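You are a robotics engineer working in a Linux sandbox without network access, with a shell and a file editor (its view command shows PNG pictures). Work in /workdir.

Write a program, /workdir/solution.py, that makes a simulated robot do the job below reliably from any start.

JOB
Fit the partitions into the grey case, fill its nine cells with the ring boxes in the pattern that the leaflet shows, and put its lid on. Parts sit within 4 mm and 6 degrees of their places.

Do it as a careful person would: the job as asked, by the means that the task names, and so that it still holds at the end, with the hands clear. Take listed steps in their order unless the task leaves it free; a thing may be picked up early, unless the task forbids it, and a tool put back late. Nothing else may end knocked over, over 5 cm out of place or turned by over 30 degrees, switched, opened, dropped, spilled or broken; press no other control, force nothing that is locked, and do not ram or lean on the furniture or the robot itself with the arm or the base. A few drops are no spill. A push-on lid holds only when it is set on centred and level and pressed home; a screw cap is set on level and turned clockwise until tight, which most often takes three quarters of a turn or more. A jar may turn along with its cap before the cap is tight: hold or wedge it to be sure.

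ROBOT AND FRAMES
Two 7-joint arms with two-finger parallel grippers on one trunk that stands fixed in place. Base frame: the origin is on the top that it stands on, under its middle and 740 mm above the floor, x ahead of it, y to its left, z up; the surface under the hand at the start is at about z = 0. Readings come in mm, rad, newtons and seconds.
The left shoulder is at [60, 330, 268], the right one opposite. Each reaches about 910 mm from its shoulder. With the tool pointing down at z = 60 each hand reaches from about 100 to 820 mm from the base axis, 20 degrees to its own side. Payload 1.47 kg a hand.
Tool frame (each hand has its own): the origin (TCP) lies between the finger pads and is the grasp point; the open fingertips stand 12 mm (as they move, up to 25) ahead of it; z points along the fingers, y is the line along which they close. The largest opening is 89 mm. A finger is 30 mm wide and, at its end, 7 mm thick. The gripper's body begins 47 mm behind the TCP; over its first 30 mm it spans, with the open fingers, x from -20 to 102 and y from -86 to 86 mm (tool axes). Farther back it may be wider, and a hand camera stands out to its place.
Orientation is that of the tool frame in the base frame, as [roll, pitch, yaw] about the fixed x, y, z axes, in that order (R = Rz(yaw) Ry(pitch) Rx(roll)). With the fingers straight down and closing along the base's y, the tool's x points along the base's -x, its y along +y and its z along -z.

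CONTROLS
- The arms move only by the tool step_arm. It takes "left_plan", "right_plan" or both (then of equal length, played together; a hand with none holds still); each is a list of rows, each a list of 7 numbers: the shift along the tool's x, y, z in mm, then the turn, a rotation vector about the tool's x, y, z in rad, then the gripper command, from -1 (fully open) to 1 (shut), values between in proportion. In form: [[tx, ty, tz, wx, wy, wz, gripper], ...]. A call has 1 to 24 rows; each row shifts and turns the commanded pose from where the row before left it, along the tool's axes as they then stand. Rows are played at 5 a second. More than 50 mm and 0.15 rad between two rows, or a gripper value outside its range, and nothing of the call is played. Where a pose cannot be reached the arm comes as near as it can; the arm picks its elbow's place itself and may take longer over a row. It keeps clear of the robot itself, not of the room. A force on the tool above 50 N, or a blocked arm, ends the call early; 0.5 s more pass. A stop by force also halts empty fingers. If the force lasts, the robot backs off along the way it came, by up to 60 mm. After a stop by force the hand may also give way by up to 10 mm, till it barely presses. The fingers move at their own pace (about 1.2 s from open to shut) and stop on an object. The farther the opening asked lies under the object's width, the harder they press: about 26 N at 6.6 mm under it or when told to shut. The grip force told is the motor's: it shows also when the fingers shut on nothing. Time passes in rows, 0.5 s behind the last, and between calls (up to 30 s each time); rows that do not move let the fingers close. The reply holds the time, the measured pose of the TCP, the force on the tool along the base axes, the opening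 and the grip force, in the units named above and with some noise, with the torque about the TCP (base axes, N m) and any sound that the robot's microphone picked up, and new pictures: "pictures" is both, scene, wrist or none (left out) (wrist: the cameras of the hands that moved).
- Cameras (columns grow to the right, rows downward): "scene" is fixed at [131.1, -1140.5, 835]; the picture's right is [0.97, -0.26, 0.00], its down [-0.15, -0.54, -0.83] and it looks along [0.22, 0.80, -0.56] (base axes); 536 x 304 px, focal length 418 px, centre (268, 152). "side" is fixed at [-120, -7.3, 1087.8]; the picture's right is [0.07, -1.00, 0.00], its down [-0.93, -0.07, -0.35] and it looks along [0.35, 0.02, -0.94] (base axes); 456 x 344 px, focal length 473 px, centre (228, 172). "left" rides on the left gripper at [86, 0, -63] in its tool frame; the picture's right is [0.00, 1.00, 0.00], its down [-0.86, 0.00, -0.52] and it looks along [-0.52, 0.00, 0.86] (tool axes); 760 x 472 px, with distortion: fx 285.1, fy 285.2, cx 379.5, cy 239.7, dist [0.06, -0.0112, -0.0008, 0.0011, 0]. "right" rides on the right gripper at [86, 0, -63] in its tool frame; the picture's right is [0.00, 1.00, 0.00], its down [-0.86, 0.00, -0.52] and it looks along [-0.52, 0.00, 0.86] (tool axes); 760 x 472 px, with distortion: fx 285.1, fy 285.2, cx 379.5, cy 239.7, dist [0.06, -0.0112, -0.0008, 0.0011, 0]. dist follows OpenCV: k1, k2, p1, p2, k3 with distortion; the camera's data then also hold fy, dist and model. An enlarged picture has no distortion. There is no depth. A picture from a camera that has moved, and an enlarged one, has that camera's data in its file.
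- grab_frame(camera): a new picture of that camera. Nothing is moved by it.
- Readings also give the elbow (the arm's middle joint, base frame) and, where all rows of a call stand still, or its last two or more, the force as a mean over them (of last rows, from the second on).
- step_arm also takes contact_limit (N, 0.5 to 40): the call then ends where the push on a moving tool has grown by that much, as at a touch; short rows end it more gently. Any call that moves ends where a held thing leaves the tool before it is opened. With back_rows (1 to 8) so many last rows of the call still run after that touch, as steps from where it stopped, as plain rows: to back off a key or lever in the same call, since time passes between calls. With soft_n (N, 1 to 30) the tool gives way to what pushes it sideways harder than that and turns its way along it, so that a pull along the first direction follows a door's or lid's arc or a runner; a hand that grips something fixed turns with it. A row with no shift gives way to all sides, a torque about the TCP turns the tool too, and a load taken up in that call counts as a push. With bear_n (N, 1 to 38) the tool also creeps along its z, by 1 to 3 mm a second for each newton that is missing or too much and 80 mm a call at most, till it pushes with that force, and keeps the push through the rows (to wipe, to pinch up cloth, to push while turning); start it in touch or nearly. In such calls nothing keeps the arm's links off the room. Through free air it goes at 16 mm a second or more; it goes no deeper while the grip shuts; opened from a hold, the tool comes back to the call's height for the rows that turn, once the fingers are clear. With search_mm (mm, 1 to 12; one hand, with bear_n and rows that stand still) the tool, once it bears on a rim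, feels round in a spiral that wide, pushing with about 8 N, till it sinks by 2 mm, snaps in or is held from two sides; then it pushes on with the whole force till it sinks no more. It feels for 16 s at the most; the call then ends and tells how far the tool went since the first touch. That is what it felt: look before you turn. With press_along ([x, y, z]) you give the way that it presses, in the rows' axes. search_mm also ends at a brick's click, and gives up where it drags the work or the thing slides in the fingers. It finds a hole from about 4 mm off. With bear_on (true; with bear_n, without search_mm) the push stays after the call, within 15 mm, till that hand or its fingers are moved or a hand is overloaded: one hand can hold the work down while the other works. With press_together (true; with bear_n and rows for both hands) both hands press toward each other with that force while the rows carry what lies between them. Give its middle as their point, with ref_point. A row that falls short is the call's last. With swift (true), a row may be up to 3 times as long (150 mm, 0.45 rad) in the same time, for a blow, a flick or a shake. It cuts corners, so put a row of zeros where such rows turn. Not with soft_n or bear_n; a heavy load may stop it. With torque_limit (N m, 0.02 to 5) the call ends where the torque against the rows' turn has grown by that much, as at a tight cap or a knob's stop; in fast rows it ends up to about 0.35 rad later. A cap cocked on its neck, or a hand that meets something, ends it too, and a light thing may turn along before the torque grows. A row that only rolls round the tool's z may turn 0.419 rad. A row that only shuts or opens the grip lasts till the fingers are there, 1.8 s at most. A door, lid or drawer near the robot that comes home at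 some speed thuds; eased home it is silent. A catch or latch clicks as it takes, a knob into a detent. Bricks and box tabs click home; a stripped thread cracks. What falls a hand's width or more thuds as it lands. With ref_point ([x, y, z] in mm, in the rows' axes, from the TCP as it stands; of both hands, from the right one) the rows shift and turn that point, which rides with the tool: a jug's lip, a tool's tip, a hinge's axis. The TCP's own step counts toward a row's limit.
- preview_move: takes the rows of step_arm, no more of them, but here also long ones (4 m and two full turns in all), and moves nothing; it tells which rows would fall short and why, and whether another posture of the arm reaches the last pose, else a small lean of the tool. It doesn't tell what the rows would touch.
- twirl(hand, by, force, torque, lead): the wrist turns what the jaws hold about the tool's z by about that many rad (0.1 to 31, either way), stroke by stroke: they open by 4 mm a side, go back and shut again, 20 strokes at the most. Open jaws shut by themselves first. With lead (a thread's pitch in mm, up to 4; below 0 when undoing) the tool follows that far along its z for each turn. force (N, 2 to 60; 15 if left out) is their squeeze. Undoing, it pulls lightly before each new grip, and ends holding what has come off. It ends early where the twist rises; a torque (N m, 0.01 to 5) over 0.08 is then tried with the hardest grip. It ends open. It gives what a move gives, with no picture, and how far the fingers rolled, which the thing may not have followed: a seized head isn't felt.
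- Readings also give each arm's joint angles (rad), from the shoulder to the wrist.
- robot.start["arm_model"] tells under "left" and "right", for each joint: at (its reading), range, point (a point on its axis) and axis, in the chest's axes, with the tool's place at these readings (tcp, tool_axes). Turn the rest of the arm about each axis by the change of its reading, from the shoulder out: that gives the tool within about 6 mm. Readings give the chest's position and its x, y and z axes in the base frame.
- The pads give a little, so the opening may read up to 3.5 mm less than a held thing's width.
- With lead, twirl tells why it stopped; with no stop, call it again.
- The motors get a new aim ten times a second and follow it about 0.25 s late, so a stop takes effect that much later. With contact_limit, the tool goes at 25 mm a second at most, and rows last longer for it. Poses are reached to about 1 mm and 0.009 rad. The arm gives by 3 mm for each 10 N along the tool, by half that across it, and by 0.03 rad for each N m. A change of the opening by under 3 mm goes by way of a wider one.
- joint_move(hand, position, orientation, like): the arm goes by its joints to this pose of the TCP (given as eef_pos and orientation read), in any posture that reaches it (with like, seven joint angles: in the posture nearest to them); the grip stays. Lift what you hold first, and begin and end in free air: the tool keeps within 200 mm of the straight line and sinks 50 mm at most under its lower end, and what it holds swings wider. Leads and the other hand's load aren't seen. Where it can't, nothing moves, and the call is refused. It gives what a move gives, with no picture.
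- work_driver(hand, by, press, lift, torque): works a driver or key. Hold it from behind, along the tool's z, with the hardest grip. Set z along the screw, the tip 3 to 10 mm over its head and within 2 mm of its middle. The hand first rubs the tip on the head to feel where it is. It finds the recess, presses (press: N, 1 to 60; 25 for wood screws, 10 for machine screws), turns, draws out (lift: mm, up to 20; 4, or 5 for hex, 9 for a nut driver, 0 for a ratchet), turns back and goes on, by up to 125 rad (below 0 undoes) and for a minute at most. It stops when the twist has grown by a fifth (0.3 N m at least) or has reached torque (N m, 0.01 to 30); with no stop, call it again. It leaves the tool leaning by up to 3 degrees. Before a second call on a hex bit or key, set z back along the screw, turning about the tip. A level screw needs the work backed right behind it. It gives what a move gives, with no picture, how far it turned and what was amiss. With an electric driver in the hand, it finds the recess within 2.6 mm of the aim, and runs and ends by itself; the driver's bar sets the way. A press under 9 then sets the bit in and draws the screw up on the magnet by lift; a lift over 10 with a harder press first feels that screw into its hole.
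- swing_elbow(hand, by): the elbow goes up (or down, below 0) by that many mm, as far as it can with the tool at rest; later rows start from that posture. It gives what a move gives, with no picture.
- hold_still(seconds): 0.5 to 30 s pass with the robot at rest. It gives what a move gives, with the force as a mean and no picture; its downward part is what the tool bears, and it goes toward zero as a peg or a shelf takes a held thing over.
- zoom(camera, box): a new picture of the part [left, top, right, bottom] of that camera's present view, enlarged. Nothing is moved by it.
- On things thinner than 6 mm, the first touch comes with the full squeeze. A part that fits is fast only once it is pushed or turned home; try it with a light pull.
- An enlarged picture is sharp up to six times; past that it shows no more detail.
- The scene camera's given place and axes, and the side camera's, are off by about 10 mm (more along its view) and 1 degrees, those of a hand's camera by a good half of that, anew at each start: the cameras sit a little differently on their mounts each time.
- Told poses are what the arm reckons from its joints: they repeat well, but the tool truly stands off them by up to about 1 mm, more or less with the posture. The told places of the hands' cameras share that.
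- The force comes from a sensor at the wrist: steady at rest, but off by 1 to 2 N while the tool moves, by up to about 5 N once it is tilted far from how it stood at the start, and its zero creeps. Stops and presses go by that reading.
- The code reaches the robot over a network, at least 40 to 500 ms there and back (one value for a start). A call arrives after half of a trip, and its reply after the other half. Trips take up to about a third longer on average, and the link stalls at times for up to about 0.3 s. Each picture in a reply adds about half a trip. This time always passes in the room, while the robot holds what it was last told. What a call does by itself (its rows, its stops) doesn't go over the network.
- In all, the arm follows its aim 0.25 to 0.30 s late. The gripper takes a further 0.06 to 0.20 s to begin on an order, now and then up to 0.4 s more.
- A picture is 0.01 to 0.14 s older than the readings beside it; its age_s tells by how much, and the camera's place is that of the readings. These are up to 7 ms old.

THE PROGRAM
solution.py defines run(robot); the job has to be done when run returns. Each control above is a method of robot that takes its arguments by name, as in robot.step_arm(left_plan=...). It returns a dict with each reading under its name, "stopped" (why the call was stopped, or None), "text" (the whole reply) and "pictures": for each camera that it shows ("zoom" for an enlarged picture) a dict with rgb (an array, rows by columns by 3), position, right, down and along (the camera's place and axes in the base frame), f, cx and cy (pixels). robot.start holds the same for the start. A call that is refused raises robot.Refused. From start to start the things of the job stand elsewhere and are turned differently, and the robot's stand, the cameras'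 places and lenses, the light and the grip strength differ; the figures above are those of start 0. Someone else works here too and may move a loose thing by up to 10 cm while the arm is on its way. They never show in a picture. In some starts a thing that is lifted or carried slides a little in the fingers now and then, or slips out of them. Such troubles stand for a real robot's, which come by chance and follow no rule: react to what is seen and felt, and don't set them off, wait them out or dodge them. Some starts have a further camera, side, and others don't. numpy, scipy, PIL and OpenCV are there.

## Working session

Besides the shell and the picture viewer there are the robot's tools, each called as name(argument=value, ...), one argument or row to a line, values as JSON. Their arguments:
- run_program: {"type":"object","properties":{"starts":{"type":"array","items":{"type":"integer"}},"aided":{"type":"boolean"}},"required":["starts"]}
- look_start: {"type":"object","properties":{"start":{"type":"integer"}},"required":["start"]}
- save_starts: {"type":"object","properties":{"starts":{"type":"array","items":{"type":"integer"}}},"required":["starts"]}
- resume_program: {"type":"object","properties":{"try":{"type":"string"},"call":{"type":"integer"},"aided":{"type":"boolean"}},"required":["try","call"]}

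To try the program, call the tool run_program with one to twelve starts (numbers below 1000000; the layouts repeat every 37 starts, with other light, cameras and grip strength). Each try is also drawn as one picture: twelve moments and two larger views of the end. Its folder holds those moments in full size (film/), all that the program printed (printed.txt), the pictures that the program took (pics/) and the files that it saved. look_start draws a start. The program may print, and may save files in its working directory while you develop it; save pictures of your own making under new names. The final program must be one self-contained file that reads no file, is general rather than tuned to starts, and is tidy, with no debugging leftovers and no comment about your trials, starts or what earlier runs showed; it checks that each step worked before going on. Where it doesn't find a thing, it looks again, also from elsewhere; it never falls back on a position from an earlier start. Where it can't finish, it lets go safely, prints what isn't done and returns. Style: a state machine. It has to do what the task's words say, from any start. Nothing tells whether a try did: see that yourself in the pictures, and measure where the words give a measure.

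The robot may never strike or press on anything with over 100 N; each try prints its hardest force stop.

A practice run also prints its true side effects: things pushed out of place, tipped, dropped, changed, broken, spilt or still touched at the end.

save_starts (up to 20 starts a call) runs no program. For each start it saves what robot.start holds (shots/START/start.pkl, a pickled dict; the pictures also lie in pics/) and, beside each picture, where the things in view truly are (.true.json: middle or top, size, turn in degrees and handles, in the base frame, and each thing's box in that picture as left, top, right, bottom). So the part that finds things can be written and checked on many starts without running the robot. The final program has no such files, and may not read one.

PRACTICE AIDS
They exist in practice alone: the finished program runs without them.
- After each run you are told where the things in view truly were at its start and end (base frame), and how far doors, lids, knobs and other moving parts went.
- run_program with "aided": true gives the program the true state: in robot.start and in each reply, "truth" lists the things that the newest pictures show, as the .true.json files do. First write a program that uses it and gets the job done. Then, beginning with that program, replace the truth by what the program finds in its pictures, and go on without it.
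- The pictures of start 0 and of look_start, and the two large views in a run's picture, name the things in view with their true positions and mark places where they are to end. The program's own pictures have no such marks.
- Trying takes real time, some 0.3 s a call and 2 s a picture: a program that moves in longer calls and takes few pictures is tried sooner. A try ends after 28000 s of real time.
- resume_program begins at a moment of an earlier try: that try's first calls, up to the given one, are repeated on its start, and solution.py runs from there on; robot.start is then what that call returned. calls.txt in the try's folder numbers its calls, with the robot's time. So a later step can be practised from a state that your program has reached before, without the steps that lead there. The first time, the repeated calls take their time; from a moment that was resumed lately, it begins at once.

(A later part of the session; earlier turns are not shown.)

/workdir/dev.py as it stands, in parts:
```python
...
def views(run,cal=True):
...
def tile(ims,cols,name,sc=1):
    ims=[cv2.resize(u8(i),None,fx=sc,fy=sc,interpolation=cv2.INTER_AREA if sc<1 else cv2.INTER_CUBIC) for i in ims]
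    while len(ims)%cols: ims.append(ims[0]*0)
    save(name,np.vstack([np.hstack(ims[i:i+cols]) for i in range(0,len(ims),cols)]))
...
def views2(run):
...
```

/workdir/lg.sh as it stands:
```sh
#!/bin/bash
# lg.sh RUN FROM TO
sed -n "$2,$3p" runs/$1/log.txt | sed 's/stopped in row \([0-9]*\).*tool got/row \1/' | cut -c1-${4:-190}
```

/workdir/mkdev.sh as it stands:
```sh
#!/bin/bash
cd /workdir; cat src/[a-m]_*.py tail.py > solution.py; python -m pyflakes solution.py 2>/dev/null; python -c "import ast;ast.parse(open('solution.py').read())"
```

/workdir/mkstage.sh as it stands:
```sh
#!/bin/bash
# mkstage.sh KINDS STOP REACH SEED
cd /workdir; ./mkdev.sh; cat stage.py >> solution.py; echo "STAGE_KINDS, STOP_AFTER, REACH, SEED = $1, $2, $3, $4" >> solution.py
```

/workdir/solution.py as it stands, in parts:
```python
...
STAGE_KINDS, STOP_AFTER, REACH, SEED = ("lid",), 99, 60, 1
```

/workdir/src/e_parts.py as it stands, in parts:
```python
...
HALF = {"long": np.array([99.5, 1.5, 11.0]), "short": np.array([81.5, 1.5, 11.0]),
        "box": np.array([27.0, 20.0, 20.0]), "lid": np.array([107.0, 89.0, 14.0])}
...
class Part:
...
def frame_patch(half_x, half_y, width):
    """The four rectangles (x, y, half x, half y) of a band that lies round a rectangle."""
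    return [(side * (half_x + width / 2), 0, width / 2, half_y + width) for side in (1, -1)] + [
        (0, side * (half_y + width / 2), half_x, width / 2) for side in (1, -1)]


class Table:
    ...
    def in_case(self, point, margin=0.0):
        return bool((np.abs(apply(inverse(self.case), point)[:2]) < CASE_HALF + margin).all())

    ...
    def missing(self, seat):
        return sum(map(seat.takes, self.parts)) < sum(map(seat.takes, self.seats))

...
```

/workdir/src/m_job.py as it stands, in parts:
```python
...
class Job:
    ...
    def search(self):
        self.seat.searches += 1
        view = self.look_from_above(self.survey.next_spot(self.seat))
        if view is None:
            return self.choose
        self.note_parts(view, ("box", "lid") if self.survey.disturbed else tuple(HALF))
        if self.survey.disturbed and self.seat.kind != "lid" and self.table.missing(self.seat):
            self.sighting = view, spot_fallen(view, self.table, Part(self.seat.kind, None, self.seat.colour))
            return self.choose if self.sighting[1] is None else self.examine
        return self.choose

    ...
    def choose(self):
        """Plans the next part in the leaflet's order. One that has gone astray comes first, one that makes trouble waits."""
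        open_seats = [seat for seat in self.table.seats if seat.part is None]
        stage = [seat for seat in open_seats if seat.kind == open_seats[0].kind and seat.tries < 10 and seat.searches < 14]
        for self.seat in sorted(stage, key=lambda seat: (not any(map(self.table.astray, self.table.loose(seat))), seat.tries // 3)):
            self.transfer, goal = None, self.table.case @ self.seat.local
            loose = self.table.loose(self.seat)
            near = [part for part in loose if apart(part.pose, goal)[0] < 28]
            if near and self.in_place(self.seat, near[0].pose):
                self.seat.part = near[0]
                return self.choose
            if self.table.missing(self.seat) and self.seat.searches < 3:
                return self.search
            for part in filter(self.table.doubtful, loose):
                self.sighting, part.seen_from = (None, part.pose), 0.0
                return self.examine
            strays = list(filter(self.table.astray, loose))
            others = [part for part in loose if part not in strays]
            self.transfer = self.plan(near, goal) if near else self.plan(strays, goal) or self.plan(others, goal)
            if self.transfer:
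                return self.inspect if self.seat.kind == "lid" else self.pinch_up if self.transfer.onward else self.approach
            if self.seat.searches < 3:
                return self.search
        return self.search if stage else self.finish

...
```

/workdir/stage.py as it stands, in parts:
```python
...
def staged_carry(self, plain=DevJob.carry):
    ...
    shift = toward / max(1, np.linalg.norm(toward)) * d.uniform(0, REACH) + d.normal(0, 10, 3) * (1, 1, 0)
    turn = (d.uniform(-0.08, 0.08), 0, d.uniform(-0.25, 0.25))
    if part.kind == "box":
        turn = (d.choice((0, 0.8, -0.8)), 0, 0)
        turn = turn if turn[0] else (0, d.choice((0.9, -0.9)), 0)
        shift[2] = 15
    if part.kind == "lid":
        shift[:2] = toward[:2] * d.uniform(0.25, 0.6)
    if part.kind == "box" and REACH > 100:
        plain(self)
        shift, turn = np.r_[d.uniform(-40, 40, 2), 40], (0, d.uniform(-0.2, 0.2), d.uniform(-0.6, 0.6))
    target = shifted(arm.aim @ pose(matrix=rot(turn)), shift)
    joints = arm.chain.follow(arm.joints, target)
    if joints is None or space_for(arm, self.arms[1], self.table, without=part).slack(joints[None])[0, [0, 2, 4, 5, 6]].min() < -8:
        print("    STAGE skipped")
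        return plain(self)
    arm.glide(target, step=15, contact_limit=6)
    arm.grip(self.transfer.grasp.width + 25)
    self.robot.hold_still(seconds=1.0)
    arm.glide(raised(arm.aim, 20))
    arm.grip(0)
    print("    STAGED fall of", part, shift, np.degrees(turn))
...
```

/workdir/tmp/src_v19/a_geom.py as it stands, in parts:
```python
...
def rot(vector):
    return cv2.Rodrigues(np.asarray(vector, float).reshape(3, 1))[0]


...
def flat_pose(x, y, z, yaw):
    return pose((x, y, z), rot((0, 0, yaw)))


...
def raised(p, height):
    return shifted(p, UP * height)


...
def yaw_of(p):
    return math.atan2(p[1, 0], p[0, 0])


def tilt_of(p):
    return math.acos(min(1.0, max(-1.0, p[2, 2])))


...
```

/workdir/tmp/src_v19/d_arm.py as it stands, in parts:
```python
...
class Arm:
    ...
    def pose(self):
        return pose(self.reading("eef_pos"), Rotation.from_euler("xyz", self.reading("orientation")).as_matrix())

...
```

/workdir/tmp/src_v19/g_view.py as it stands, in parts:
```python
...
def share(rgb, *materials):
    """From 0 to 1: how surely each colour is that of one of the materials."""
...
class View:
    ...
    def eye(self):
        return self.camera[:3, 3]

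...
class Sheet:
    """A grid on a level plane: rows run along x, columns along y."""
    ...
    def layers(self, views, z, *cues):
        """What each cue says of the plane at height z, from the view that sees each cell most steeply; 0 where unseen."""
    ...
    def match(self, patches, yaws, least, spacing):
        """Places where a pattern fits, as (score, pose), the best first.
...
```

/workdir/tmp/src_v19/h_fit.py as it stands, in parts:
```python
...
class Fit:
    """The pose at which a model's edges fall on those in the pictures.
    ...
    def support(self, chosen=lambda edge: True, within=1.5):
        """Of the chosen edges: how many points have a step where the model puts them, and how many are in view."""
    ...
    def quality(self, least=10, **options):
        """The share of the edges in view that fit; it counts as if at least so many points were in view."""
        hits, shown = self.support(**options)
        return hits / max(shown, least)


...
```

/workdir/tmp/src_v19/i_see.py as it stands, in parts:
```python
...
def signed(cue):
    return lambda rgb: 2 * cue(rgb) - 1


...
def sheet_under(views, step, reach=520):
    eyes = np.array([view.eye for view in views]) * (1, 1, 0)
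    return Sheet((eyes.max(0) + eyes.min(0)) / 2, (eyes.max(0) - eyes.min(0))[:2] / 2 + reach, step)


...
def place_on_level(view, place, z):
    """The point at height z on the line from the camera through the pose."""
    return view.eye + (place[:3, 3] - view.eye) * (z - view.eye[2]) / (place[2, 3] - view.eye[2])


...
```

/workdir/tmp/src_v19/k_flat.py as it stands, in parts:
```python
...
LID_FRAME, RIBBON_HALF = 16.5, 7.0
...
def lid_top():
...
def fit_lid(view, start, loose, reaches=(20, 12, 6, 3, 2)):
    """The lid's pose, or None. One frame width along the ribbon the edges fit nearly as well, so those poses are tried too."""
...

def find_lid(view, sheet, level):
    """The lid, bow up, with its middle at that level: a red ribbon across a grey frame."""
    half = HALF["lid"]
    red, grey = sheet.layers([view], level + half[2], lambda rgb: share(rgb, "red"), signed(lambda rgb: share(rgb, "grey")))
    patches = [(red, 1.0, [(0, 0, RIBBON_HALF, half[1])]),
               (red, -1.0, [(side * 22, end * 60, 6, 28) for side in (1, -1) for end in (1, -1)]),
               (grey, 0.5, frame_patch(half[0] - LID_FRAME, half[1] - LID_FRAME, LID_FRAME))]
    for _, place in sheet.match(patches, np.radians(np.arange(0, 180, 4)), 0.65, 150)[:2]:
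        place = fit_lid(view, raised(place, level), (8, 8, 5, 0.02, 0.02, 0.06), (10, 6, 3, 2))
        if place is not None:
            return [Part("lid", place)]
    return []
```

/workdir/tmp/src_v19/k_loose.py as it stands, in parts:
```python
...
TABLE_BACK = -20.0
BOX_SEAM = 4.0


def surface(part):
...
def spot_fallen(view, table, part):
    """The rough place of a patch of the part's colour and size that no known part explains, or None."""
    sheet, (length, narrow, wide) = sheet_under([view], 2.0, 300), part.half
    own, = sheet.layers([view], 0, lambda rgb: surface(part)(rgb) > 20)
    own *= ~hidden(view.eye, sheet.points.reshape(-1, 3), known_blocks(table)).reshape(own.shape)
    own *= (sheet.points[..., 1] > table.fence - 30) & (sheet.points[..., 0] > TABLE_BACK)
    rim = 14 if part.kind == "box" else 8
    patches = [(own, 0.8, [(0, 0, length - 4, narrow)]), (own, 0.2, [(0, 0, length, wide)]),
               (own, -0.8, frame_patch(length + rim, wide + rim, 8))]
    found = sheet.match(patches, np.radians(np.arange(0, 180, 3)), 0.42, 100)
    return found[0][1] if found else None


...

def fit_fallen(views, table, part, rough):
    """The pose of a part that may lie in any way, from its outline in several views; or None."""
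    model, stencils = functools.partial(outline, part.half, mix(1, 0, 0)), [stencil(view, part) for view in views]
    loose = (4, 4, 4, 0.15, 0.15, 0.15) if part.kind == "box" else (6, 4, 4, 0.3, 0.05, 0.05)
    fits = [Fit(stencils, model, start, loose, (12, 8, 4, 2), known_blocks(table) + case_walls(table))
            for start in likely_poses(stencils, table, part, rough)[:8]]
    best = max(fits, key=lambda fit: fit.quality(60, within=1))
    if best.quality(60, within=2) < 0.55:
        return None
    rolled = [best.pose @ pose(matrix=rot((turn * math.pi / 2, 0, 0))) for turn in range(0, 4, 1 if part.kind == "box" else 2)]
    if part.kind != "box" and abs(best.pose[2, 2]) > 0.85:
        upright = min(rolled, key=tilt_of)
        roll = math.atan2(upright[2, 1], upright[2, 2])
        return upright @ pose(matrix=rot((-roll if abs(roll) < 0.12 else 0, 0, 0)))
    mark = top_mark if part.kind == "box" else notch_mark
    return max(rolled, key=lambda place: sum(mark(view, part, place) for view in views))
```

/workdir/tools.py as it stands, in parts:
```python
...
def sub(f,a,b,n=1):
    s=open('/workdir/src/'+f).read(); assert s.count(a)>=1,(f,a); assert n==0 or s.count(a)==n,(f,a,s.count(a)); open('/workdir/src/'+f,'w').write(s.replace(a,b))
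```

```bash
cd /workdir && grep -h "STAGE" runs/038_*/log.txt; n=$(grep -n "no longer between" runs/038_start4/log.txt | cut -d: -f1); ./lg.sh 038_start4 $((n-10)) $((n+75)); echo ======; n=$(grep -n "short partition does not" runs/038_start8/log.txt | cut -d: -f1); ./lg.sh 038_start8 $((n-20)) $((n+25)); n=$(grep -n "cream ring box does not" runs/038_start8/log.txt | cut -d: -f1); ./lg.sh 038_start8 $((n-22)) $((n+1))
```

```text
    STAGE skipped
    STAGE skipped
    STAGE skipped
    STAGED fall of lid [-48.4 113.5  -0. ] [-3.1  0.  -1.9]
    STAGE skipped
    STAGE skipped
    measure green ring box: [420.8 -61.9  23. ] yaw 90.1 tilt 0.0 err [ 0.8 -0.9  0. ] yaw 0.1
    in_place True: [-0.2  0.6  0. ] yaw 0.3 tilt 0.0
[234s #128] choose
    -> red ring box at (56, -68) in the case: left cost 1.4 from [594.  321.7  20. ] yaw 158.4 tilt 0.0 grasp [ 0.   0.  29.5] w 40.0 open 56.0 tilt 0
[234s #128] approach
    pic 29 call 134 tool [594.4 322.3 124.6]
    measure red ring box: [591.4 319.   20. ] yaw 157.3 tilt 0.0 err [ 0.4 -1.   0. ] yaw 0.3
    saw 2, known 14
[242s #134] reach
    pic 30 call 136 tool [591.8 318.9  50.3]
reach: the red ring box is no longer between the fingers
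[246s #136] recover
[248s #137] choose
    -> red ring box at (56, -68) in the case: left cost 1.4 from [591.4 319.   20. ] yaw 157.3 tilt 0.0 grasp [ 0.   0.  29.5] w 40.0 open 56.0 tilt 0
[248s #137] approach
    pic 31 call 140 tool [591.4 318.8 124.9]
    measure red ring box: None NONE
    saw 2, known 14
approach: the red ring box is not where it was
[249s #140] recover
[249s #140] choose
    -> red ring box at (56, -68) in the case: left cost 2.0 from [625.3 402.1  20. ] yaw 158.3 tilt 0.0 grasp [ 0.   0.  29.5] w 40.0 open 56.0 tilt 0
[249s #140] approach
    pic 32 call 143 tool [625.4 402.7 124.8]
    measure red ring box: [624.8 402.1  20. ] yaw 158.0 tilt 0.0 err [ 0.8 -0.9  0. ] yaw -0.0
    saw 1, known 14
[251s #143] reach
    pic 33 call 145 tool [625.4 402.4  50. ]
[255s #145] grasp
    #147 stopped step_arm: stopped in row 7 (left hand): the held thing left the tool; the commanded pose is now the measured one pos [624.7 402.4 104.6] F [0.  0.2 0.2] w 0.0
grasp: the red ring box is not between the fingers
[260s #147] recover
[260s #147] choose
    -> cream ring box at (0, 68) in the case: left cost 1.2 from [467.5 208.9  20. ] yaw 36.1 tilt 0.0 grasp [ 0.   0.  29.5] w 40.0 open 56.0 tilt 0
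[260s #147] approach
    pic 34 call 153 tool [468.  209.2 124.5]
    measure cream ring box: [467.8 207.9  20. ] yaw 35.8 tilt 0.0 err [-0.2 -1.1  0. ] yaw -0.2
    saw 3, known 14
[271s #153] reach
    pic 35 call 155 tool [467.1 208.7  49.6]
[275s #155] grasp
[279s #157] carry
[282s #158] line_up
    pic 36 call 160 tool [365.    6.9 105.4]
    held: [366.5   6.4  76.1] yaw 89.8 tilt 1.0 err [ 0.5 -1.6  1.1] yaw -0.2 vs expected [-0.9 -1.5  0.4] yaw 0.1 tilt 0.9
    case ok True moved [-0.7 -0.1] -0.00 err [-0.3 -0.7] -0.16
[283s #160] set_box
    #161 stopped step_arm: row 16 pos [363.2   6.7  53.4] F [0.  0.  0.7] w 39.0
    lowered: gap 1.1 F [0.  0.  0.7] T [-2. -4. -1.]
[287s #161] release
[290s #163] verify
    pic 37 call 164 tool [362.9   7.6 113.9]
    case ok True moved [ 0.6 -0.2] -0.04 err [ 0.3 -0.9] -0.19
    measure cream ring box: [363.9   7.8  23. ] yaw 89.4 tilt 0.0 err [ 0.9 -1.2  0. ] yaw -0.6
    in_place True: [1.7 1.7 0. ] yaw -0.4 tilt 0.0
[290s #164] choose
    -> yellow ring box at (0, 0) in the case: left cost 1.4 from [477.1 120.8  20. ] yaw 85.8 tilt 0.0 grasp [ 0.   0.  29.5] w 40.0 open 56.0 tilt 0
[290s #164] approach
    pic 38 call 168 tool [476.5 120.3 124.7]
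    measure yellow ring box: [478.4 120.6  20. ] yaw 85.8 tilt 0.0 err [ 1.4 -1.4  0. ] yaw -0.2
    saw 2, known 14
[293s #168] reach
    pic 39 call 170 tool [477.9 121.5  50.4]
[298s #170] grasp
[303s #172] carry
[305s #173] line_up
    pic 40 call 175 tool [363.7 -61.2 105.4]
    held: [364.9 -61.9  75.2] yaw 89.7 tilt 0.4 err [ 0.9 -0.9  0.2] yaw -0.3 vs expected [-0.4 -1.2 -0.1] yaw -0.1 tilt 0.4
    case ok True moved [-0.6  0.4] -0.00 err [-0.3 -0.5] -0.19
[307s #175] set_box
    #176 stopped step_arm: row 15 pos [363.9 -60.9  55.9] F [0.  0.  0.6] w 39.0
    lowered: gap 2.7 F [0.  0.  0.6] T [-4. -2. -1.]
[311s #176] release
[314s #178] verify
    pic 41 call 179 tool [362.9 -60.  116.7]
    case ok True moved [ 0.  -0.2] 0.03 err [-0.2 -0.7] -0.16
    measure yellow ring box: [364.2 -60.5  23. ] yaw 89.9 tilt 0.0 err [ 0.2 -0.5  0. ] yaw -0.1
    in_place True: [1.2 0.6 0. ] yaw 0.0 tilt 0.0
[314s #179] choose
    -> cream ring box at (0, -68) in the case: left cost 3.0 from [171.9  71.4  20. ] yaw 59.0 tilt 0.0 grasp [ 0.   0.  27.6] w 54.0 open 70.0 tilt 0
[314s #179] approach
    pic 42 call 183 tool [170.6  72.1 122.8]
    measure cream ring box: [171.7  72.6  20. ] yaw 58.7 tilt 0.0 err [ 0.7 -0.4  0. ] yaw -0.3
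    saw 2, known 14
[317s #183] reach
    pic 43 call 185 tool [170.7  72.7  48.4]
======
    held: [368.1  75.4  46. ] yaw -0.2 tilt 0.3 err [ 1.1  0.4 -0. ] yaw -0.2 vs expected [ 1.4 -1.2  0. ] yaw -0.1 tilt 0.0
    case ok True moved [0.6 0.2] -0.01 err [1.1 1.2] 0.06
[137s #62] set_partition
    #64 stopped step_arm: row 12 pos [364.6  75.8  61.6] F [ 0.9 -0.4 -0.3] w 2.7
    #65 stopped step_arm: row 6 pos [368.   76.7  55.3] F [ 0.4 -0.9  0. ] w 3.1
    lowered: gap 18.9 F [ 0.4 -0.9  0. ] T [8. 0. 5.]
[144s #65] try_again
[145s #66] line_up
    pic 16 call 68 tool [367.9  77.6  68.3]
    held: [365.4  76.6  45.9] yaw -0.1 tilt 0.3 err [ 1.4  0.6 -0.1] yaw -0.1 vs expected [-0.1  0.1  0. ] yaw -0.0 tilt 0.0
    case ok True moved [-1.1 -0.4] -0.23 err [-0.   0.9] -0.18
[146s #68] set_partition
    #70 stopped step_arm: row 15 pos [373.4  75.6  60.8] F [0.2 0.  0.4] w 2.7
    #71 stopped step_arm: row 8 pos [370.9  75.7  49.8] F [ 0.  -0.9  0.6] w 2.7
    lowered: gap 13.4 F [ 0.  -0.9  0.6] T [12. -3.  4.]
[155s #71] release
[158s #73] verify
    pic 17 call 75 tool [371.4  17.6 109. ]
    case ok True moved [0.5 0.2] -0.07 err [0.5 1.1] -0.24
    in_place False: [ 1.   1.6 14.5] yaw -0.2 tilt 7.1
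verify: the short partition does not sit right
[159s #75] recover
[159s #75] choose
    in_place False: [ 1.   1.6 14.5] yaw -0.2 tilt 7.1
    -> short partition at (0, 34) in the case: left cost 1.4 from [366.6  76.7  28.5] yaw -0.5 tilt 7.1 grasp [-3.   0.  21.7] w 3 open 14.0 tilt 0
[159s #75] approach
    pic 18 call 79 tool [361.   76.7 124.8]
    measure short partition: [368.3  77.3  28.7] yaw -0.5 tilt 7.1 err [0.3 1.3 0.7] yaw -0.5
    saw 1, known 12
[165s #79] reach
[170s #80] grasp
[174s #82] carry
[175s #83] line_up
    pic 19 call 85 tool [362.2  75.1  68.5]
    held: [364.9  76.4  46.5] yaw -0.7 tilt 0.4 err [-1.1  1.4  0.5] yaw 0.3 vs expected [-0.8  1.4 -0. ] yaw -0.2 tilt 0.0
    case ok True moved [-0.8  0.8] 0.16 err [-0.4  0.9] -0.08
[176s #85] set_partition
    #87 stopped step_arm: row 9 pos [364.9  74.7  61.4] F [-1.1 -0.5  0.2] w 2.7
    #88 stopped step_arm: row 12 pos [362.7  73.8  36.5] F [ 0.  -0.2  1.1] w 2.7
    lowered: gap 0.5 F [ 0.  -0.2  1.1] T [  6. -15.   2.]
[184s #88] release
[187s #90] verify
    pic 20 call 92 tool [362.6  14.3  96. ]
    case ok True moved [ 0.2 -0.5] 0.02 err [-1.1  1.4] -0.06
    in_place True: [ 0.6 -0.4  1.1] yaw 0.1 tilt 0.4
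[189s #92] choose
    -> cream ring box at (0, -68) in the case: left cost 4.2 from [218.7 411.8  20. ] yaw 132.4 tilt 0.0 grasp [-0.  -3.9 30.6] w 54.0 open 70.0 tilt 14
[349s #191] approach
    pic 45 call 195 tool [221.5 415.6 125.5]
    measure cream ring box: [219.5 412.   20. ] yaw 132.2 tilt 0.0 err [1.5 1.  0. ] yaw 0.2
    saw 2, known 14
[353s #195] reach
    pic 46 call 197 tool [222.2 415.9  50.8]
[358s #197] grasp
[363s #199] carry
[366s #200] line_up
    pic 47 call 202 tool [369.4 -25.5 106.4]
    held: [363.1 -26.7  74.9] yaw 89.8 tilt 0.9 err [ 0.1  0.3 -0.1] yaw -0.2 vs expected [-1.2  2.7 -0.1] yaw -0.0 tilt 1.1
    case ok True moved [ 0.4 -0.2] 0.07 err [0.1 1.1] -0.00
[368s #202] set_box
    #203 stopped step_arm: row 16 pos [371.  -24.9  54.7] F [0.2 0.2 1.3] w 52.7
    lowered: gap 0.1 F [0.2 0.2 1.3] T [6. 6. 1.]
[372s #203] release
[375s #205] verify
    pic 48 call 206 tool [371.3 -24.2 114.6]
    case ok True moved [-0.1  0.2] -0.06 err [0.  1.3] -0.07
    measure cream ring box: [367.1 -24.3  23. ] yaw 89.8 tilt 0.0 err [1.1 0.7 0. ] yaw -0.2
    in_place False: [ 2.4 -2.1  0. ] yaw -0.2 tilt 0.0
verify: the cream ring box does not sit right
[375s #206] recover
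```

View /workdir/runs/038_start5/film.png

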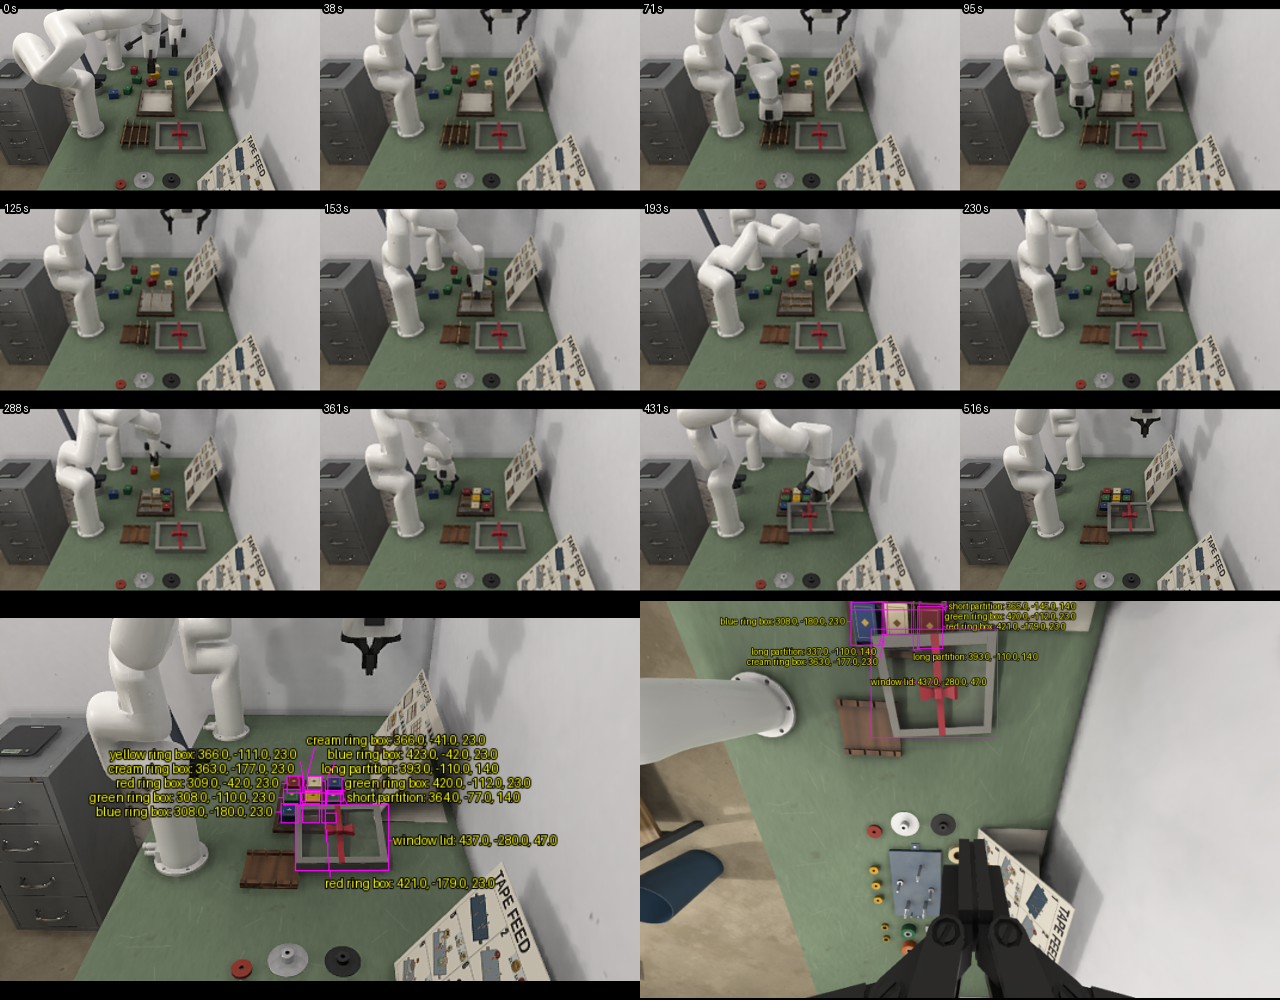

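```bash
cd /workdir && cat > t_lid.py <<'E'
from dev import *
L=views2('038_start5'); ims=[]
for i,r in enumerate(L):
    if r and r['state']=='search' and r['seat'][0]=='lid':
        v=r['view'](); x=[x for x in r['truth'] if 'lid' in x['name']]
        half=HALF['lid']; out=[]
        for level in (14,35,55):
            sheet=Sheet(v.eye*(1,1,0),min(520,1.5*v.eye[2])+100,4.0)
            red, grey = sheet.layers([v], level + half[2], lambda rgb: share(rgb, "red"), signed(lambda rgb: share(rgb, "grey")))
            patches = [(red, 1.0, [(0, 0, RIBBON_HALF, half[1])]),(red, -1.0, [(side * 22, end * 60, 6, 28) for side in (1, -1) for end in (1, -1)]),(grey, 0.5, frame_patch(half[0] - LID_FRAME, half[1] - LID_FRAME, LID_FRAME))]
            m=sheet.match(patches, np.radians(np.arange(0, 180, 4)), 0.3, 150)[:1]
            out+=[(level,round(float(s),2),p[:2,3].round().tolist(),round(math.degrees(yaw_of(p)))) for s,p in m]
        print(i,v.eye,x and (x[0]['centre'],x[0]['tilt'],x[0]['yaw']),out); ims.append(v.rgb*1.1)
tile(ims[:6],3,'h.png',0.6)
E
python t_lid.py
```

```text
61 [ 410.66 -461.95  308.3 ] ([437.0, -280.0, 47.0], 13, -176.0) [(14, 1.07, [440.0, -276.0], 4), (35, 1.17, [436.0, -276.0], 4), (55, 1.1, [436.0, -288.0], 4)]
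62 [277.96 166.77 307.68] ([437.0, -280.0, 47.0], 13, -176.0) [(14, 0.5, [-192.0, 221.0], 88), (35, 0.5, [-176.0, 209.0], 0), (55, 0.5, [-140.0, 209.0], 4)]
63 [336.01 -17.1  308.4 ] ([437.0, -280.0, 47.0], 13, -176.0) [(14, 0.48, [605.0, 116.0], 88), (35, 0.45, [621.0, 136.0], 112), (55, 0.45, [605.0, 128.0], 112)]
64 [ 370.53 -341.46  307.19] ([437.0, -280.0, 47.0], 13, -176.0) [(14, 1.22, [442.0, -266.0], 0), (35, 1.29, [438.0, -274.0], 0), (55, 0.98, [434.0, -278.0], 0)]
65 [-157.61 -186.11  305.87] ([437.0, -280.0, 47.0], 13, -176.0) [(14, 0.35, [344.0, -49.0], 92), (55, 0.36, [360.0, -333.0], 168)]
66 [253.91 120.62 304.86] ([437.0, -280.0, 47.0], 13, -176.0) [(14, 0.5, [-211.0, 195.0], 92), (35, 0.5, [-195.0, 183.0], 0), (55, 0.5, [-159.0, 199.0], 172)]
67 [-104.44 -588.97  308.02] ([437.0, -280.0, 47.0], 13, -176.0) [(14, 0.37, [454.0, -283.0], 0), (35, 0.46, [430.0, -311.0], 164), (55, 0.42, [390.0, -319.0], 168)]
68 [532.45 228.47 299.57] ([437.0, -280.0, 47.0], 13, -176.0) [(14, 0.5, [471.0, 571.0], 88), (35, 0.5, [483.0, 555.0], 88), (55, 0.5, [495.0, 535.0], 88)]
69 [ 296.05 -383.04  295.93] ([437.0, -280.0, 47.0], 13, -176.0) [(14, 1.32, [452.0, -259.0], 176), (35, 1.27, [440.0, -271.0], 176), (55, 1.01, [428.0, -279.0], 176)]
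70 [ 297.73 -506.44  307.68] ([437.0, -280.0, 47.0], 13, -176.0) []
71 [344.6  161.98 308.29] ([437.0, -280.0, 47.0], 13, -176.0) [(14, 0.5, [6.0, 572.0], 32), (35, 0.5, [66.0, 524.0], 0), (55, 0.5, [510.0, 552.0], 60)]
72 [ 561.82 -381.4   306.59] ([437.0, -280.0, 47.0], 13, -176.0) [(14, 0.5, [966.0, -321.0], 0), (35, 0.5, [958.0, -373.0], 0), (55, 0.5, [934.0, -369.0], 0)]
73 [ 196.95 -122.74  308.6 ] ([437.0, -280.0, 47.0], 13, -176.0) [(14, 0.4, [-2.0, 338.0], 12), (35, 0.42, [14.0, 318.0], 104), (55, 0.38, [26.0, 282.0], 104)]
```

View /workdir/tmp/h.png

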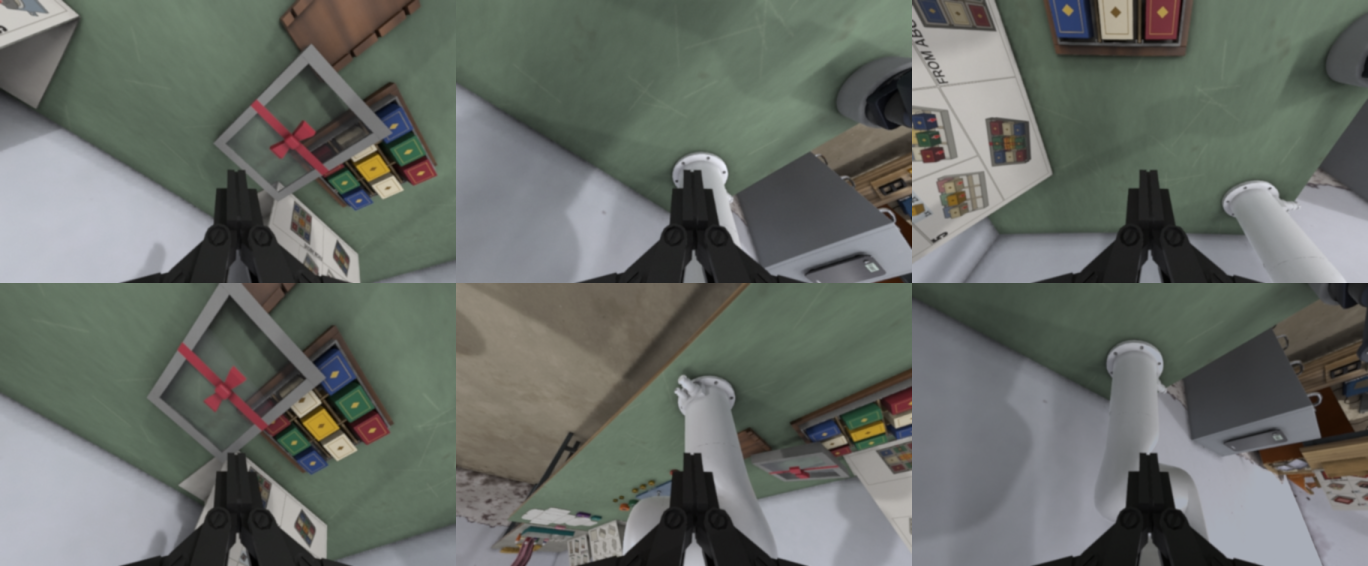

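```bash
cd /workdir && python - <<'E'
from tools import *
old=open('src/k_flat.py').read()
a=old.index('def find_lid')
new='''def lid_spots(view, sheet, level):
    """Where the lid may lie, bow up, with its middle near that level: a red ribbon across a grey frame."""
    half = HALF["lid"]
    red, grey = sheet.layers([view], level + half[2], lambda rgb: share(rgb, "red"), signed(lambda rgb: share(rgb, "grey")))
    patches = [(red, 1.0, [(0, 0, RIBBON_HALF, half[1])]),
               (red, -1.0, [(side * 22, end * 60, 6, 28) for side in (1, -1) for end in (1, -1)]),
               (grey, 0.5, frame_patch(half[0] - LID_FRAME, half[1] - LID_FRAME, LID_FRAME))]
    return [raised(place, level) for _, place in sheet.match(patches, np.radians(np.arange(0, 180, 4)), 0.65, 150)[:2]]


def find_lid(view, sheet, level):
    for place in lid_spots(view, sheet, level):
        place = fit_lid(view, place, (8, 8, 5, 0.02, 0.02, 0.06), (10, 6, 3, 2))
        if place is not None:
            return [Part("lid", place)]
    return []
'''
open('src/k_flat.py','w').write(old[:a]+new)
sub('k_loose.py','''    """The rough place of a patch of the part's colour and size that no known part explains, or None."""
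''','''    """The rough place of a patch of the part's colour and size that no known part explains, or None."""
    if part.kind == "lid":
        return next(iter(lid_spots(view, sheet_under([view], 4.0, 400), LID_LEANING)), None)
''')
sub('k_loose.py','BOX_SEAM = 4.0\n','BOX_SEAM = 4.0\nLID_LEANING = 36.0  # the height of its middle when it has come down on the packed case with one side\n')
sub('k_loose.py','''def fit_fallen(views, table, part, rough):
    """The pose of a part that may lie in any way, from its outline in several views; or None."""
''','''def fit_leaning_lid(views, rough):
    """The pose of a lid that may rest on other things with any side or corner; or None."""
    leans = [(LID_LEANING, x, y) for x, y in itertools.product((-0.2, 0, 0.2), repeat=2)] + [(20, 0, 0), (57, 0, 0)]
    starts = [pose(place_on_level(views[0], rough, z), rough[:3, :3] @ rot((x, y, 0))) for z, x, y in leans]
    fits = [Fit(views, lambda eye: lid_top(), start, (10, 10, 10, 0.1, 0.1, 0.08), (20, 12, 6, 3, 2)) for start in starts]
    best = max(fits, key=lambda fit: fit.quality(300))
    return best.pose if best.quality(300) > 0.55 else None


def fit_fallen(views, table, part, rough):
    """The pose of a part that may lie in any way, from its outline in several views; or None."""
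    if part.kind == "lid":
        return fit_leaning_lid(views, rough)
''')
sub('m_job.py','if self.survey.disturbed and self.seat.kind != "lid" and self.table.missing(self.seat):','if self.survey.disturbed and self.table.missing(self.seat):')
sub('m_job.py','''                return self.inspect if self.seat.kind == "lid" else self.pinch_up if self.transfer.onward else self.approach
''','''                if self.seat.kind == "lid" and not self.table.in_case(self.transfer.origin[:3, 3], HALF["lid"][0]):
                    return self.inspect
                return self.pinch_up if self.transfer.onward else self.approach
''')
E
cat > t_lid.py <<'E'
from dev import *
L=views2('038_start5'); ims=[]
V=[L[i]['view']() for i in (61,64,69)]
for k in range(3):
    W=V[k:]+V[:k]; rough=spot_fallen(W[0],None,Part('lid',None)); t0=time.time()
    leans = [(LID_LEANING, x, y) for x, y in itertools.product((-0.2, 0, 0.2), repeat=2)] + [(20, 0, 0), (57, 0, 0)]
    starts = [pose(place_on_level(W[0], rough, z), rough[:3, :3] @ rot((x, y, 0))) for z, x, y in leans]
    fits = [Fit(W, lambda eye: lid_top(), start, (10, 10, 10, 0.1, 0.1, 0.08), (20, 12, 6, 3, 2)) for start in starts]
    print(rough[:3,3],time.time()-t0)
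    for f in fits: print('   ',f.pose[:3,3],round(math.degrees(tilt_of(f.pose)),1),f.support())
E
python t_lid.py
```

```text
[ 438.66 -277.95   36.  ] 2.67913818359375
    [ 437.04 -278.54   38.05] 14.3 (598, 815)
    [ 437.03 -278.58   38.12] 14.3 (587, 815)
    [ 437.03 -278.55   38.04] 14.3 (586, 815)
    [ 437.03 -278.55   38.09] 14.3 (587, 815)
    [ 437.04 -278.55   38.09] 14.3 (593, 815)
    [ 437.03 -278.56   38.07] 14.3 (586, 815)
    [ 437.03 -278.56   38.09] 14.3 (587, 815)
    [ 437.03 -278.57   38.1 ] 14.3 (578, 815)
    [ 437.02 -278.54   38.07] 14.3 (588, 815)
    [ 437.03 -278.55   38.08] 14.3 (591, 815)
    [ 437.04 -278.56   38.07] 14.3 (591, 815)
[ 438.53 -273.46   36.  ] 2.995464324951172
    [ 437.04 -278.55   38.07] 14.3 (600, 815)
    [ 437.03 -278.54   38.05] 14.3 (591, 815)
    [ 437.01 -278.62   38.18] 14.3 (587, 815)
    [ 437.02 -278.57   38.11] 14.3 (595, 815)
    [ 437.04 -278.58   38.12] 14.3 (586, 815)
    [ 437.03 -278.54   38.03] 14.3 (590, 815)
    [ 437.03 -278.58   38.12] 14.3 (582, 815)
    [ 437.04 -278.58   38.13] 14.3 (584, 815)
    [ 437.03 -278.56   38.09] 14.3 (594, 815)
    [ 437.03 -278.56   38.09] 14.3 (588, 815)
    [ 437.04 -278.58   38.11] 14.3 (582, 815)
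[ 440.05 -271.04   36.  ] 2.2791295051574707
    [ 443.14 -269.01   28.18] 12.5 (194, 821)
    [ 442.99 -269.25   28.4 ] 12.6 (190, 821)
    [ 442.86 -269.46   28.59] 12.7 (185, 821)
    [ 443.27 -268.84   27.97] 12.6 (185, 821)
    [ 443.54 -268.29   27.63] 12.4 (182, 821)
    [ 442.93 -269.36   28.47] 12.6 (189, 821)
    [ 443.07 -269.07   28.24] 12.9 (194, 822)
    [ 443.3  -268.68   27.9 ] 12.5 (192, 821)
    [ 443.33 -268.69   27.81] 12.9 (197, 822)
    [ 442.98 -269.22   28.43] 12.8 (174, 822)
    [ 443.32 -268.85   27.93] 12.6 (191, 821)
```

```bash
cd /workdir && python - <<'E'
from tools import *
sub('k_loose.py','''    leans = [(LID_LEANING, x, y) for x, y in itertools.product((-0.2, 0, 0.2), repeat=2)] + [(20, 0, 0), (57, 0, 0)]
    starts = [pose(place_on_level(views[0], rough, z), rough[:3, :3] @ rot((x, y, 0))) for z, x, y in leans]
''','''    shifts = (0, 0, 0), (12, 0, 0), (-12, 0, 0), (0, 12, 0), (0, -12, 0)
    starts = [pose(place_on_level(views[0], rough, LID_LEANING + z), rough[:3, :3]) @ pose(shift) for z in (-16, 0, 18) for shift in shifts]
''')
s=open('t_lid.py').read()
a=s.index('    leans'); b=s.index('    fits')
s=s[:a]+'''    shifts = (0, 0, 0), (12, 0, 0), (-12, 0, 0), (0, 12, 0), (0, -12, 0)
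    starts = [pose(place_on_level(W[0], rough, LID_LEANING + z), rough[:3, :3]) @ pose(shift) for z in (-16, 0, 18) for shift in shifts]
'''+s[b:]
s=s[:s.index('    for f in fits')]+"    print([f.support()[0] for f in fits])\n"
open('t_lid.py','w').write(s)
s=open('stage.py').read()
s=s.replace('''    if part.kind == "box" and REACH > 100:
        plain(self)''','''    if part.kind == "lid" and REACH > 100:
        plain(self)
        shift, turn = np.r_[-toward[:2] * d.uniform(0.05, 0.6), 20], (0, 0, d.uniform(-0.4, 0.4))
    if part.kind == "box" and REACH > 100:
        plain(self)''').replace('[0, [0, 2, 4, 5, 6]].min() < -8','[0, [0, 2, 4, 5, 6]].min() < -15')
open('stage.py','w').write(s)
E
python t_lid.py; cat mkresume.py
```

```text
[ 438.66 -277.95   36.  ] 2.696458101272583
[591, 192, 593, 593, 589, 593, 595, 588, 583, 595, 596, 242, 585, 597, 411]
[ 438.53 -273.46   36.  ] 2.718919038772583
[588, 591, 582, 583, 596, 586, 591, 589, 582, 589, 588, 601, 293, 442, 582]
[ 440.05 -271.04   36.  ] 2.823485851287842
[174, 186, 120, 196, 169, 182, 191, 192, 185, 169, 199, 190, 193, 188, 198]
"""python mkresume.py RUN PICINDEX SEATS_DONE x y stop : dev build that goes on from a resumed moment"""
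from dev import *
import subprocess
run,idx,done=sys.argv[1],int(sys.argv[2]),int(sys.argv[3]); spot=[float(sys.argv[4]),float(sys.argv[5]),0]; stop=int(sys.argv[6])
L=pickle.load(open(f'runs/{run}/log2.pkl','rb'))
cal={r['arm']:(r['mount_error'].tolist(),r['gains'].tolist()) for r in L[:idx+1]}
for h in cal: cal[h]=([r for r in L if r['arm']==h][-1]['mount_error'].tolist(),cal[h][1])
import re
line=[l for l in open(f'runs/{run}/log.txt') if 'leaflet' in l and 'reach' in l][-1]
nums=lambda s:[float(x) for x in re.findall(r'-?\d+\.?\d*',s)]
lf=nums(line.split('leaflet')[1].split('tilt')[0]); reach=nums(line.split('reach')[1].split(']')[0])
subprocess.run('./mkdev.sh')
open('solution.py','a').write(f'''

def resumed(self):
    self.now = "resumed"
    self.table.set_case(np.array({L[idx]['case'].tolist()}))
    self.table.leaflet, self.table.reach = flat_pose({lf[0]}, {lf[1]}, 0, math.radians({lf[3]})), np.array({reach})
    self.survey = Survey(self.table)
    for arm in self.arms:
        error, gains = {cal}[arm.name]
        arm.mount_error, arm.gains, arm.calibrated, arm.case = np.array(error), np.array(gains, np.float32), True, self.table.case
        arm.choose_parking(self.table.walls())
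        arm.opening = arm.width
    for seat in self.table.seats[:{done}]:
        seat.part = Part(seat.kind, self.table.case @ seat.local, seat.colour)
        self.table.parts.append(seat.part)
    self.table.fence = self.table.case[1, 3] - 480
    self.arms.sort(key=lambda arm: arm.pose[2, 3])
    self.survey.suspect(np.array({spot}))
    return self.choose


DevJob.find_case = resumed
STOP_AFTER = {stop}
''')
```

```bash
cd /workdir && python - <<'E'
from tools import *
sub('k_loose.py','''    shifts = (0, 0, 0), (12, 0, 0), (-12, 0, 0), (0, 12, 0), (0, -12, 0)
    starts = [pose(place_on_level(views[0], rough, LID_LEANING + z), rough[:3, :3]) @ pose(shift) for z in (-16, 0, 18) for shift in shifts]
''','''    starts = [flat_pose(*place_on_level(views[0], rough, LID_LEANING + rise), yaw_of(rough) + turn)
              for rise in (-16, 0, 18) for turn in np.linspace(-0.2, 0.2, 5)]
''')
s=open('t_lid.py').read()
a=s.index('    shifts'); b=s.index('    fits')
s=s[:a]+'''    starts = [flat_pose(*place_on_level(W[0], rough, LID_LEANING + rise), yaw_of(rough) + turn) for rise in (-16, 0, 18) for turn in np.linspace(-0.2, 0.2, 5)]
'''+s[b:]
open('t_lid.py','w').write(s)
E
python t_lid.py; grep -n "staged_carry\|search\|#" runs/038_start5/log.txt | sed -n '/staged_carry/,$p' | head -8; tail -5 runs/038_start5/calls.txt; grep -n "recover" -A3 runs/038_start5/log.txt | head
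```

```text
[ 438.66 -277.95   36.  ] 3.005269765853882
[595, 585, 591, 587, 591, 584, 590, 593, 581, 584, 598, 582, 596, 587, 240]
[ 438.53 -273.46   36.  ] 3.320498466491699
[583, 582, 588, 594, 599, 591, 586, 586, 587, 590, 584, 592, 588, 594, 578]
[ 440.05 -271.04   36.  ] 2.891090154647827
[170, 191, 174, 185, 187, 190, 186, 182, 189, 193, 185, 187, 199, 187, 185]
397:staged_carry: staged
398:[428s #241] recover
399:[428s #241] choose
400:[428s #241] search
408:[431s #243] choose
409:[431s #243] search
412:[437s #246] choose
413:[437s #246] search
282 505.6 s grab_frame
283 508.0 s joint_move
284 510.1 s joint_move
285 510.1 s grab_frame
286 516.1 s joint_move
398:[428s #241] recover
399-[428s #241] choose
400-[428s #241] search
401-    pic 61 call 243 tool [ 470.5 -391.8  241.3]
--
463:[495s #280] recover
464-[495s #280] choose
465-[495s #280] search
466-    pic 71 call 282 tool [337.3 253.8 241.2]
```

```bash
cd /workdir && sed -i 's/for turn in np.linspace(-0.2, 0.2, 5)\]/for turn in (-0.1, 0, 0.1)]/' src/k_loose.py && python mkresume.py 038_start5 61 13 440 -280 99
```

```text
(no output)
```

resume_program(
  try="038_start5",
  call=241,
  aided=true,
)

```text
start 5: the program ran to its end; ended at 481 s after 27 calls; force stops 0; side effects: none; picture: runs/039_start5/film.png
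truly, at the start (base frame, mm): long partition middle [229.0, -365.0, 17.0], turned -90.0 degrees; short partition middle [297.0, -365.0, 17.0], turned -90.0 degrees; long partition middle [263.0, -365.0, 17.0], turned -90.0 degrees; short partition middle [331.0, -365.0, 17.0], turned -90.0 degrees; red ring box middle [201.0, 241.0, 20.0], turned -93.0 degrees; green ring box middle [234.0, 115.0, 20.0], turned -9.0 degrees; blue ring box middle [459.0, 225.0, 20.0], turned 173.0 degrees; cream ring box middle [340.0, 268.0, 20.0], turned -160.0 degrees; yellow ring box middle [341.0, 169.0, 20.0], turned -159.0 degrees; cream ring box middle [431.0, 54.0, 20.0], turned 102.0 degrees; blue ring box middle [120.0, -54.0, 20.0], turned -171.0 degrees; green ring box middle [193.0, -3.0, 20.0], turned 80.0 degrees; red ring box middle [326.0, 88.0, 20.0], turned -152.0 degrees; window lid middle [482.0, -386.0, 24.0], turned -179.0 degrees; case leaflet middle [627.0, 39.0, 133.0], turned -91.0 degrees; trade case middle [365.0, -110.0, 13.0], turned -90.0 degrees
truly, at the end (base frame, mm): long partition middle [337.0, -110.0, 14.0], turned -90.0 degrees; short partition middle [365.0, -145.0, 14.0], turned 0.0 degrees; long partition middle [393.0, -110.0, 14.0], turned -90.0 degrees; short partition middle [364.0, -77.0, 14.0], turned 0.0 degrees; red ring box middle [309.0, -42.0, 23.0], turned -90.0 degrees; green ring box middle [420.0, -112.0, 23.0], turned -90.0 degrees; blue ring box middle [423.0, -42.0, 23.0], turned 90.0 degrees; cream ring box middle [363.0, -177.0, 23.0], turned 90.0 degrees; yellow ring box middle [366.0, -111.0, 23.0], turned 90.0 degrees; cream ring box middle [366.0, -41.0, 23.0], turned 90.0 degrees; blue ring box middle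 [308.0, -179.0, 23.0], turned 90.0 degrees; green ring box middle [308.0, -110.0, 23.0], turned 90.0 degrees; red ring box middle [421.0, -179.0, 23.0], turned 90.0 degrees; window lid middle [364.0, -110.0, 41.0], turned -90.0 degrees
The case is packed and its lid is on.
END t 481 calls 25 pics 8 cpu 9
```

```bash
cd /workdir && ./mkstage.sh '("lid",)' 99 200 1
```

```text
(no output)
```

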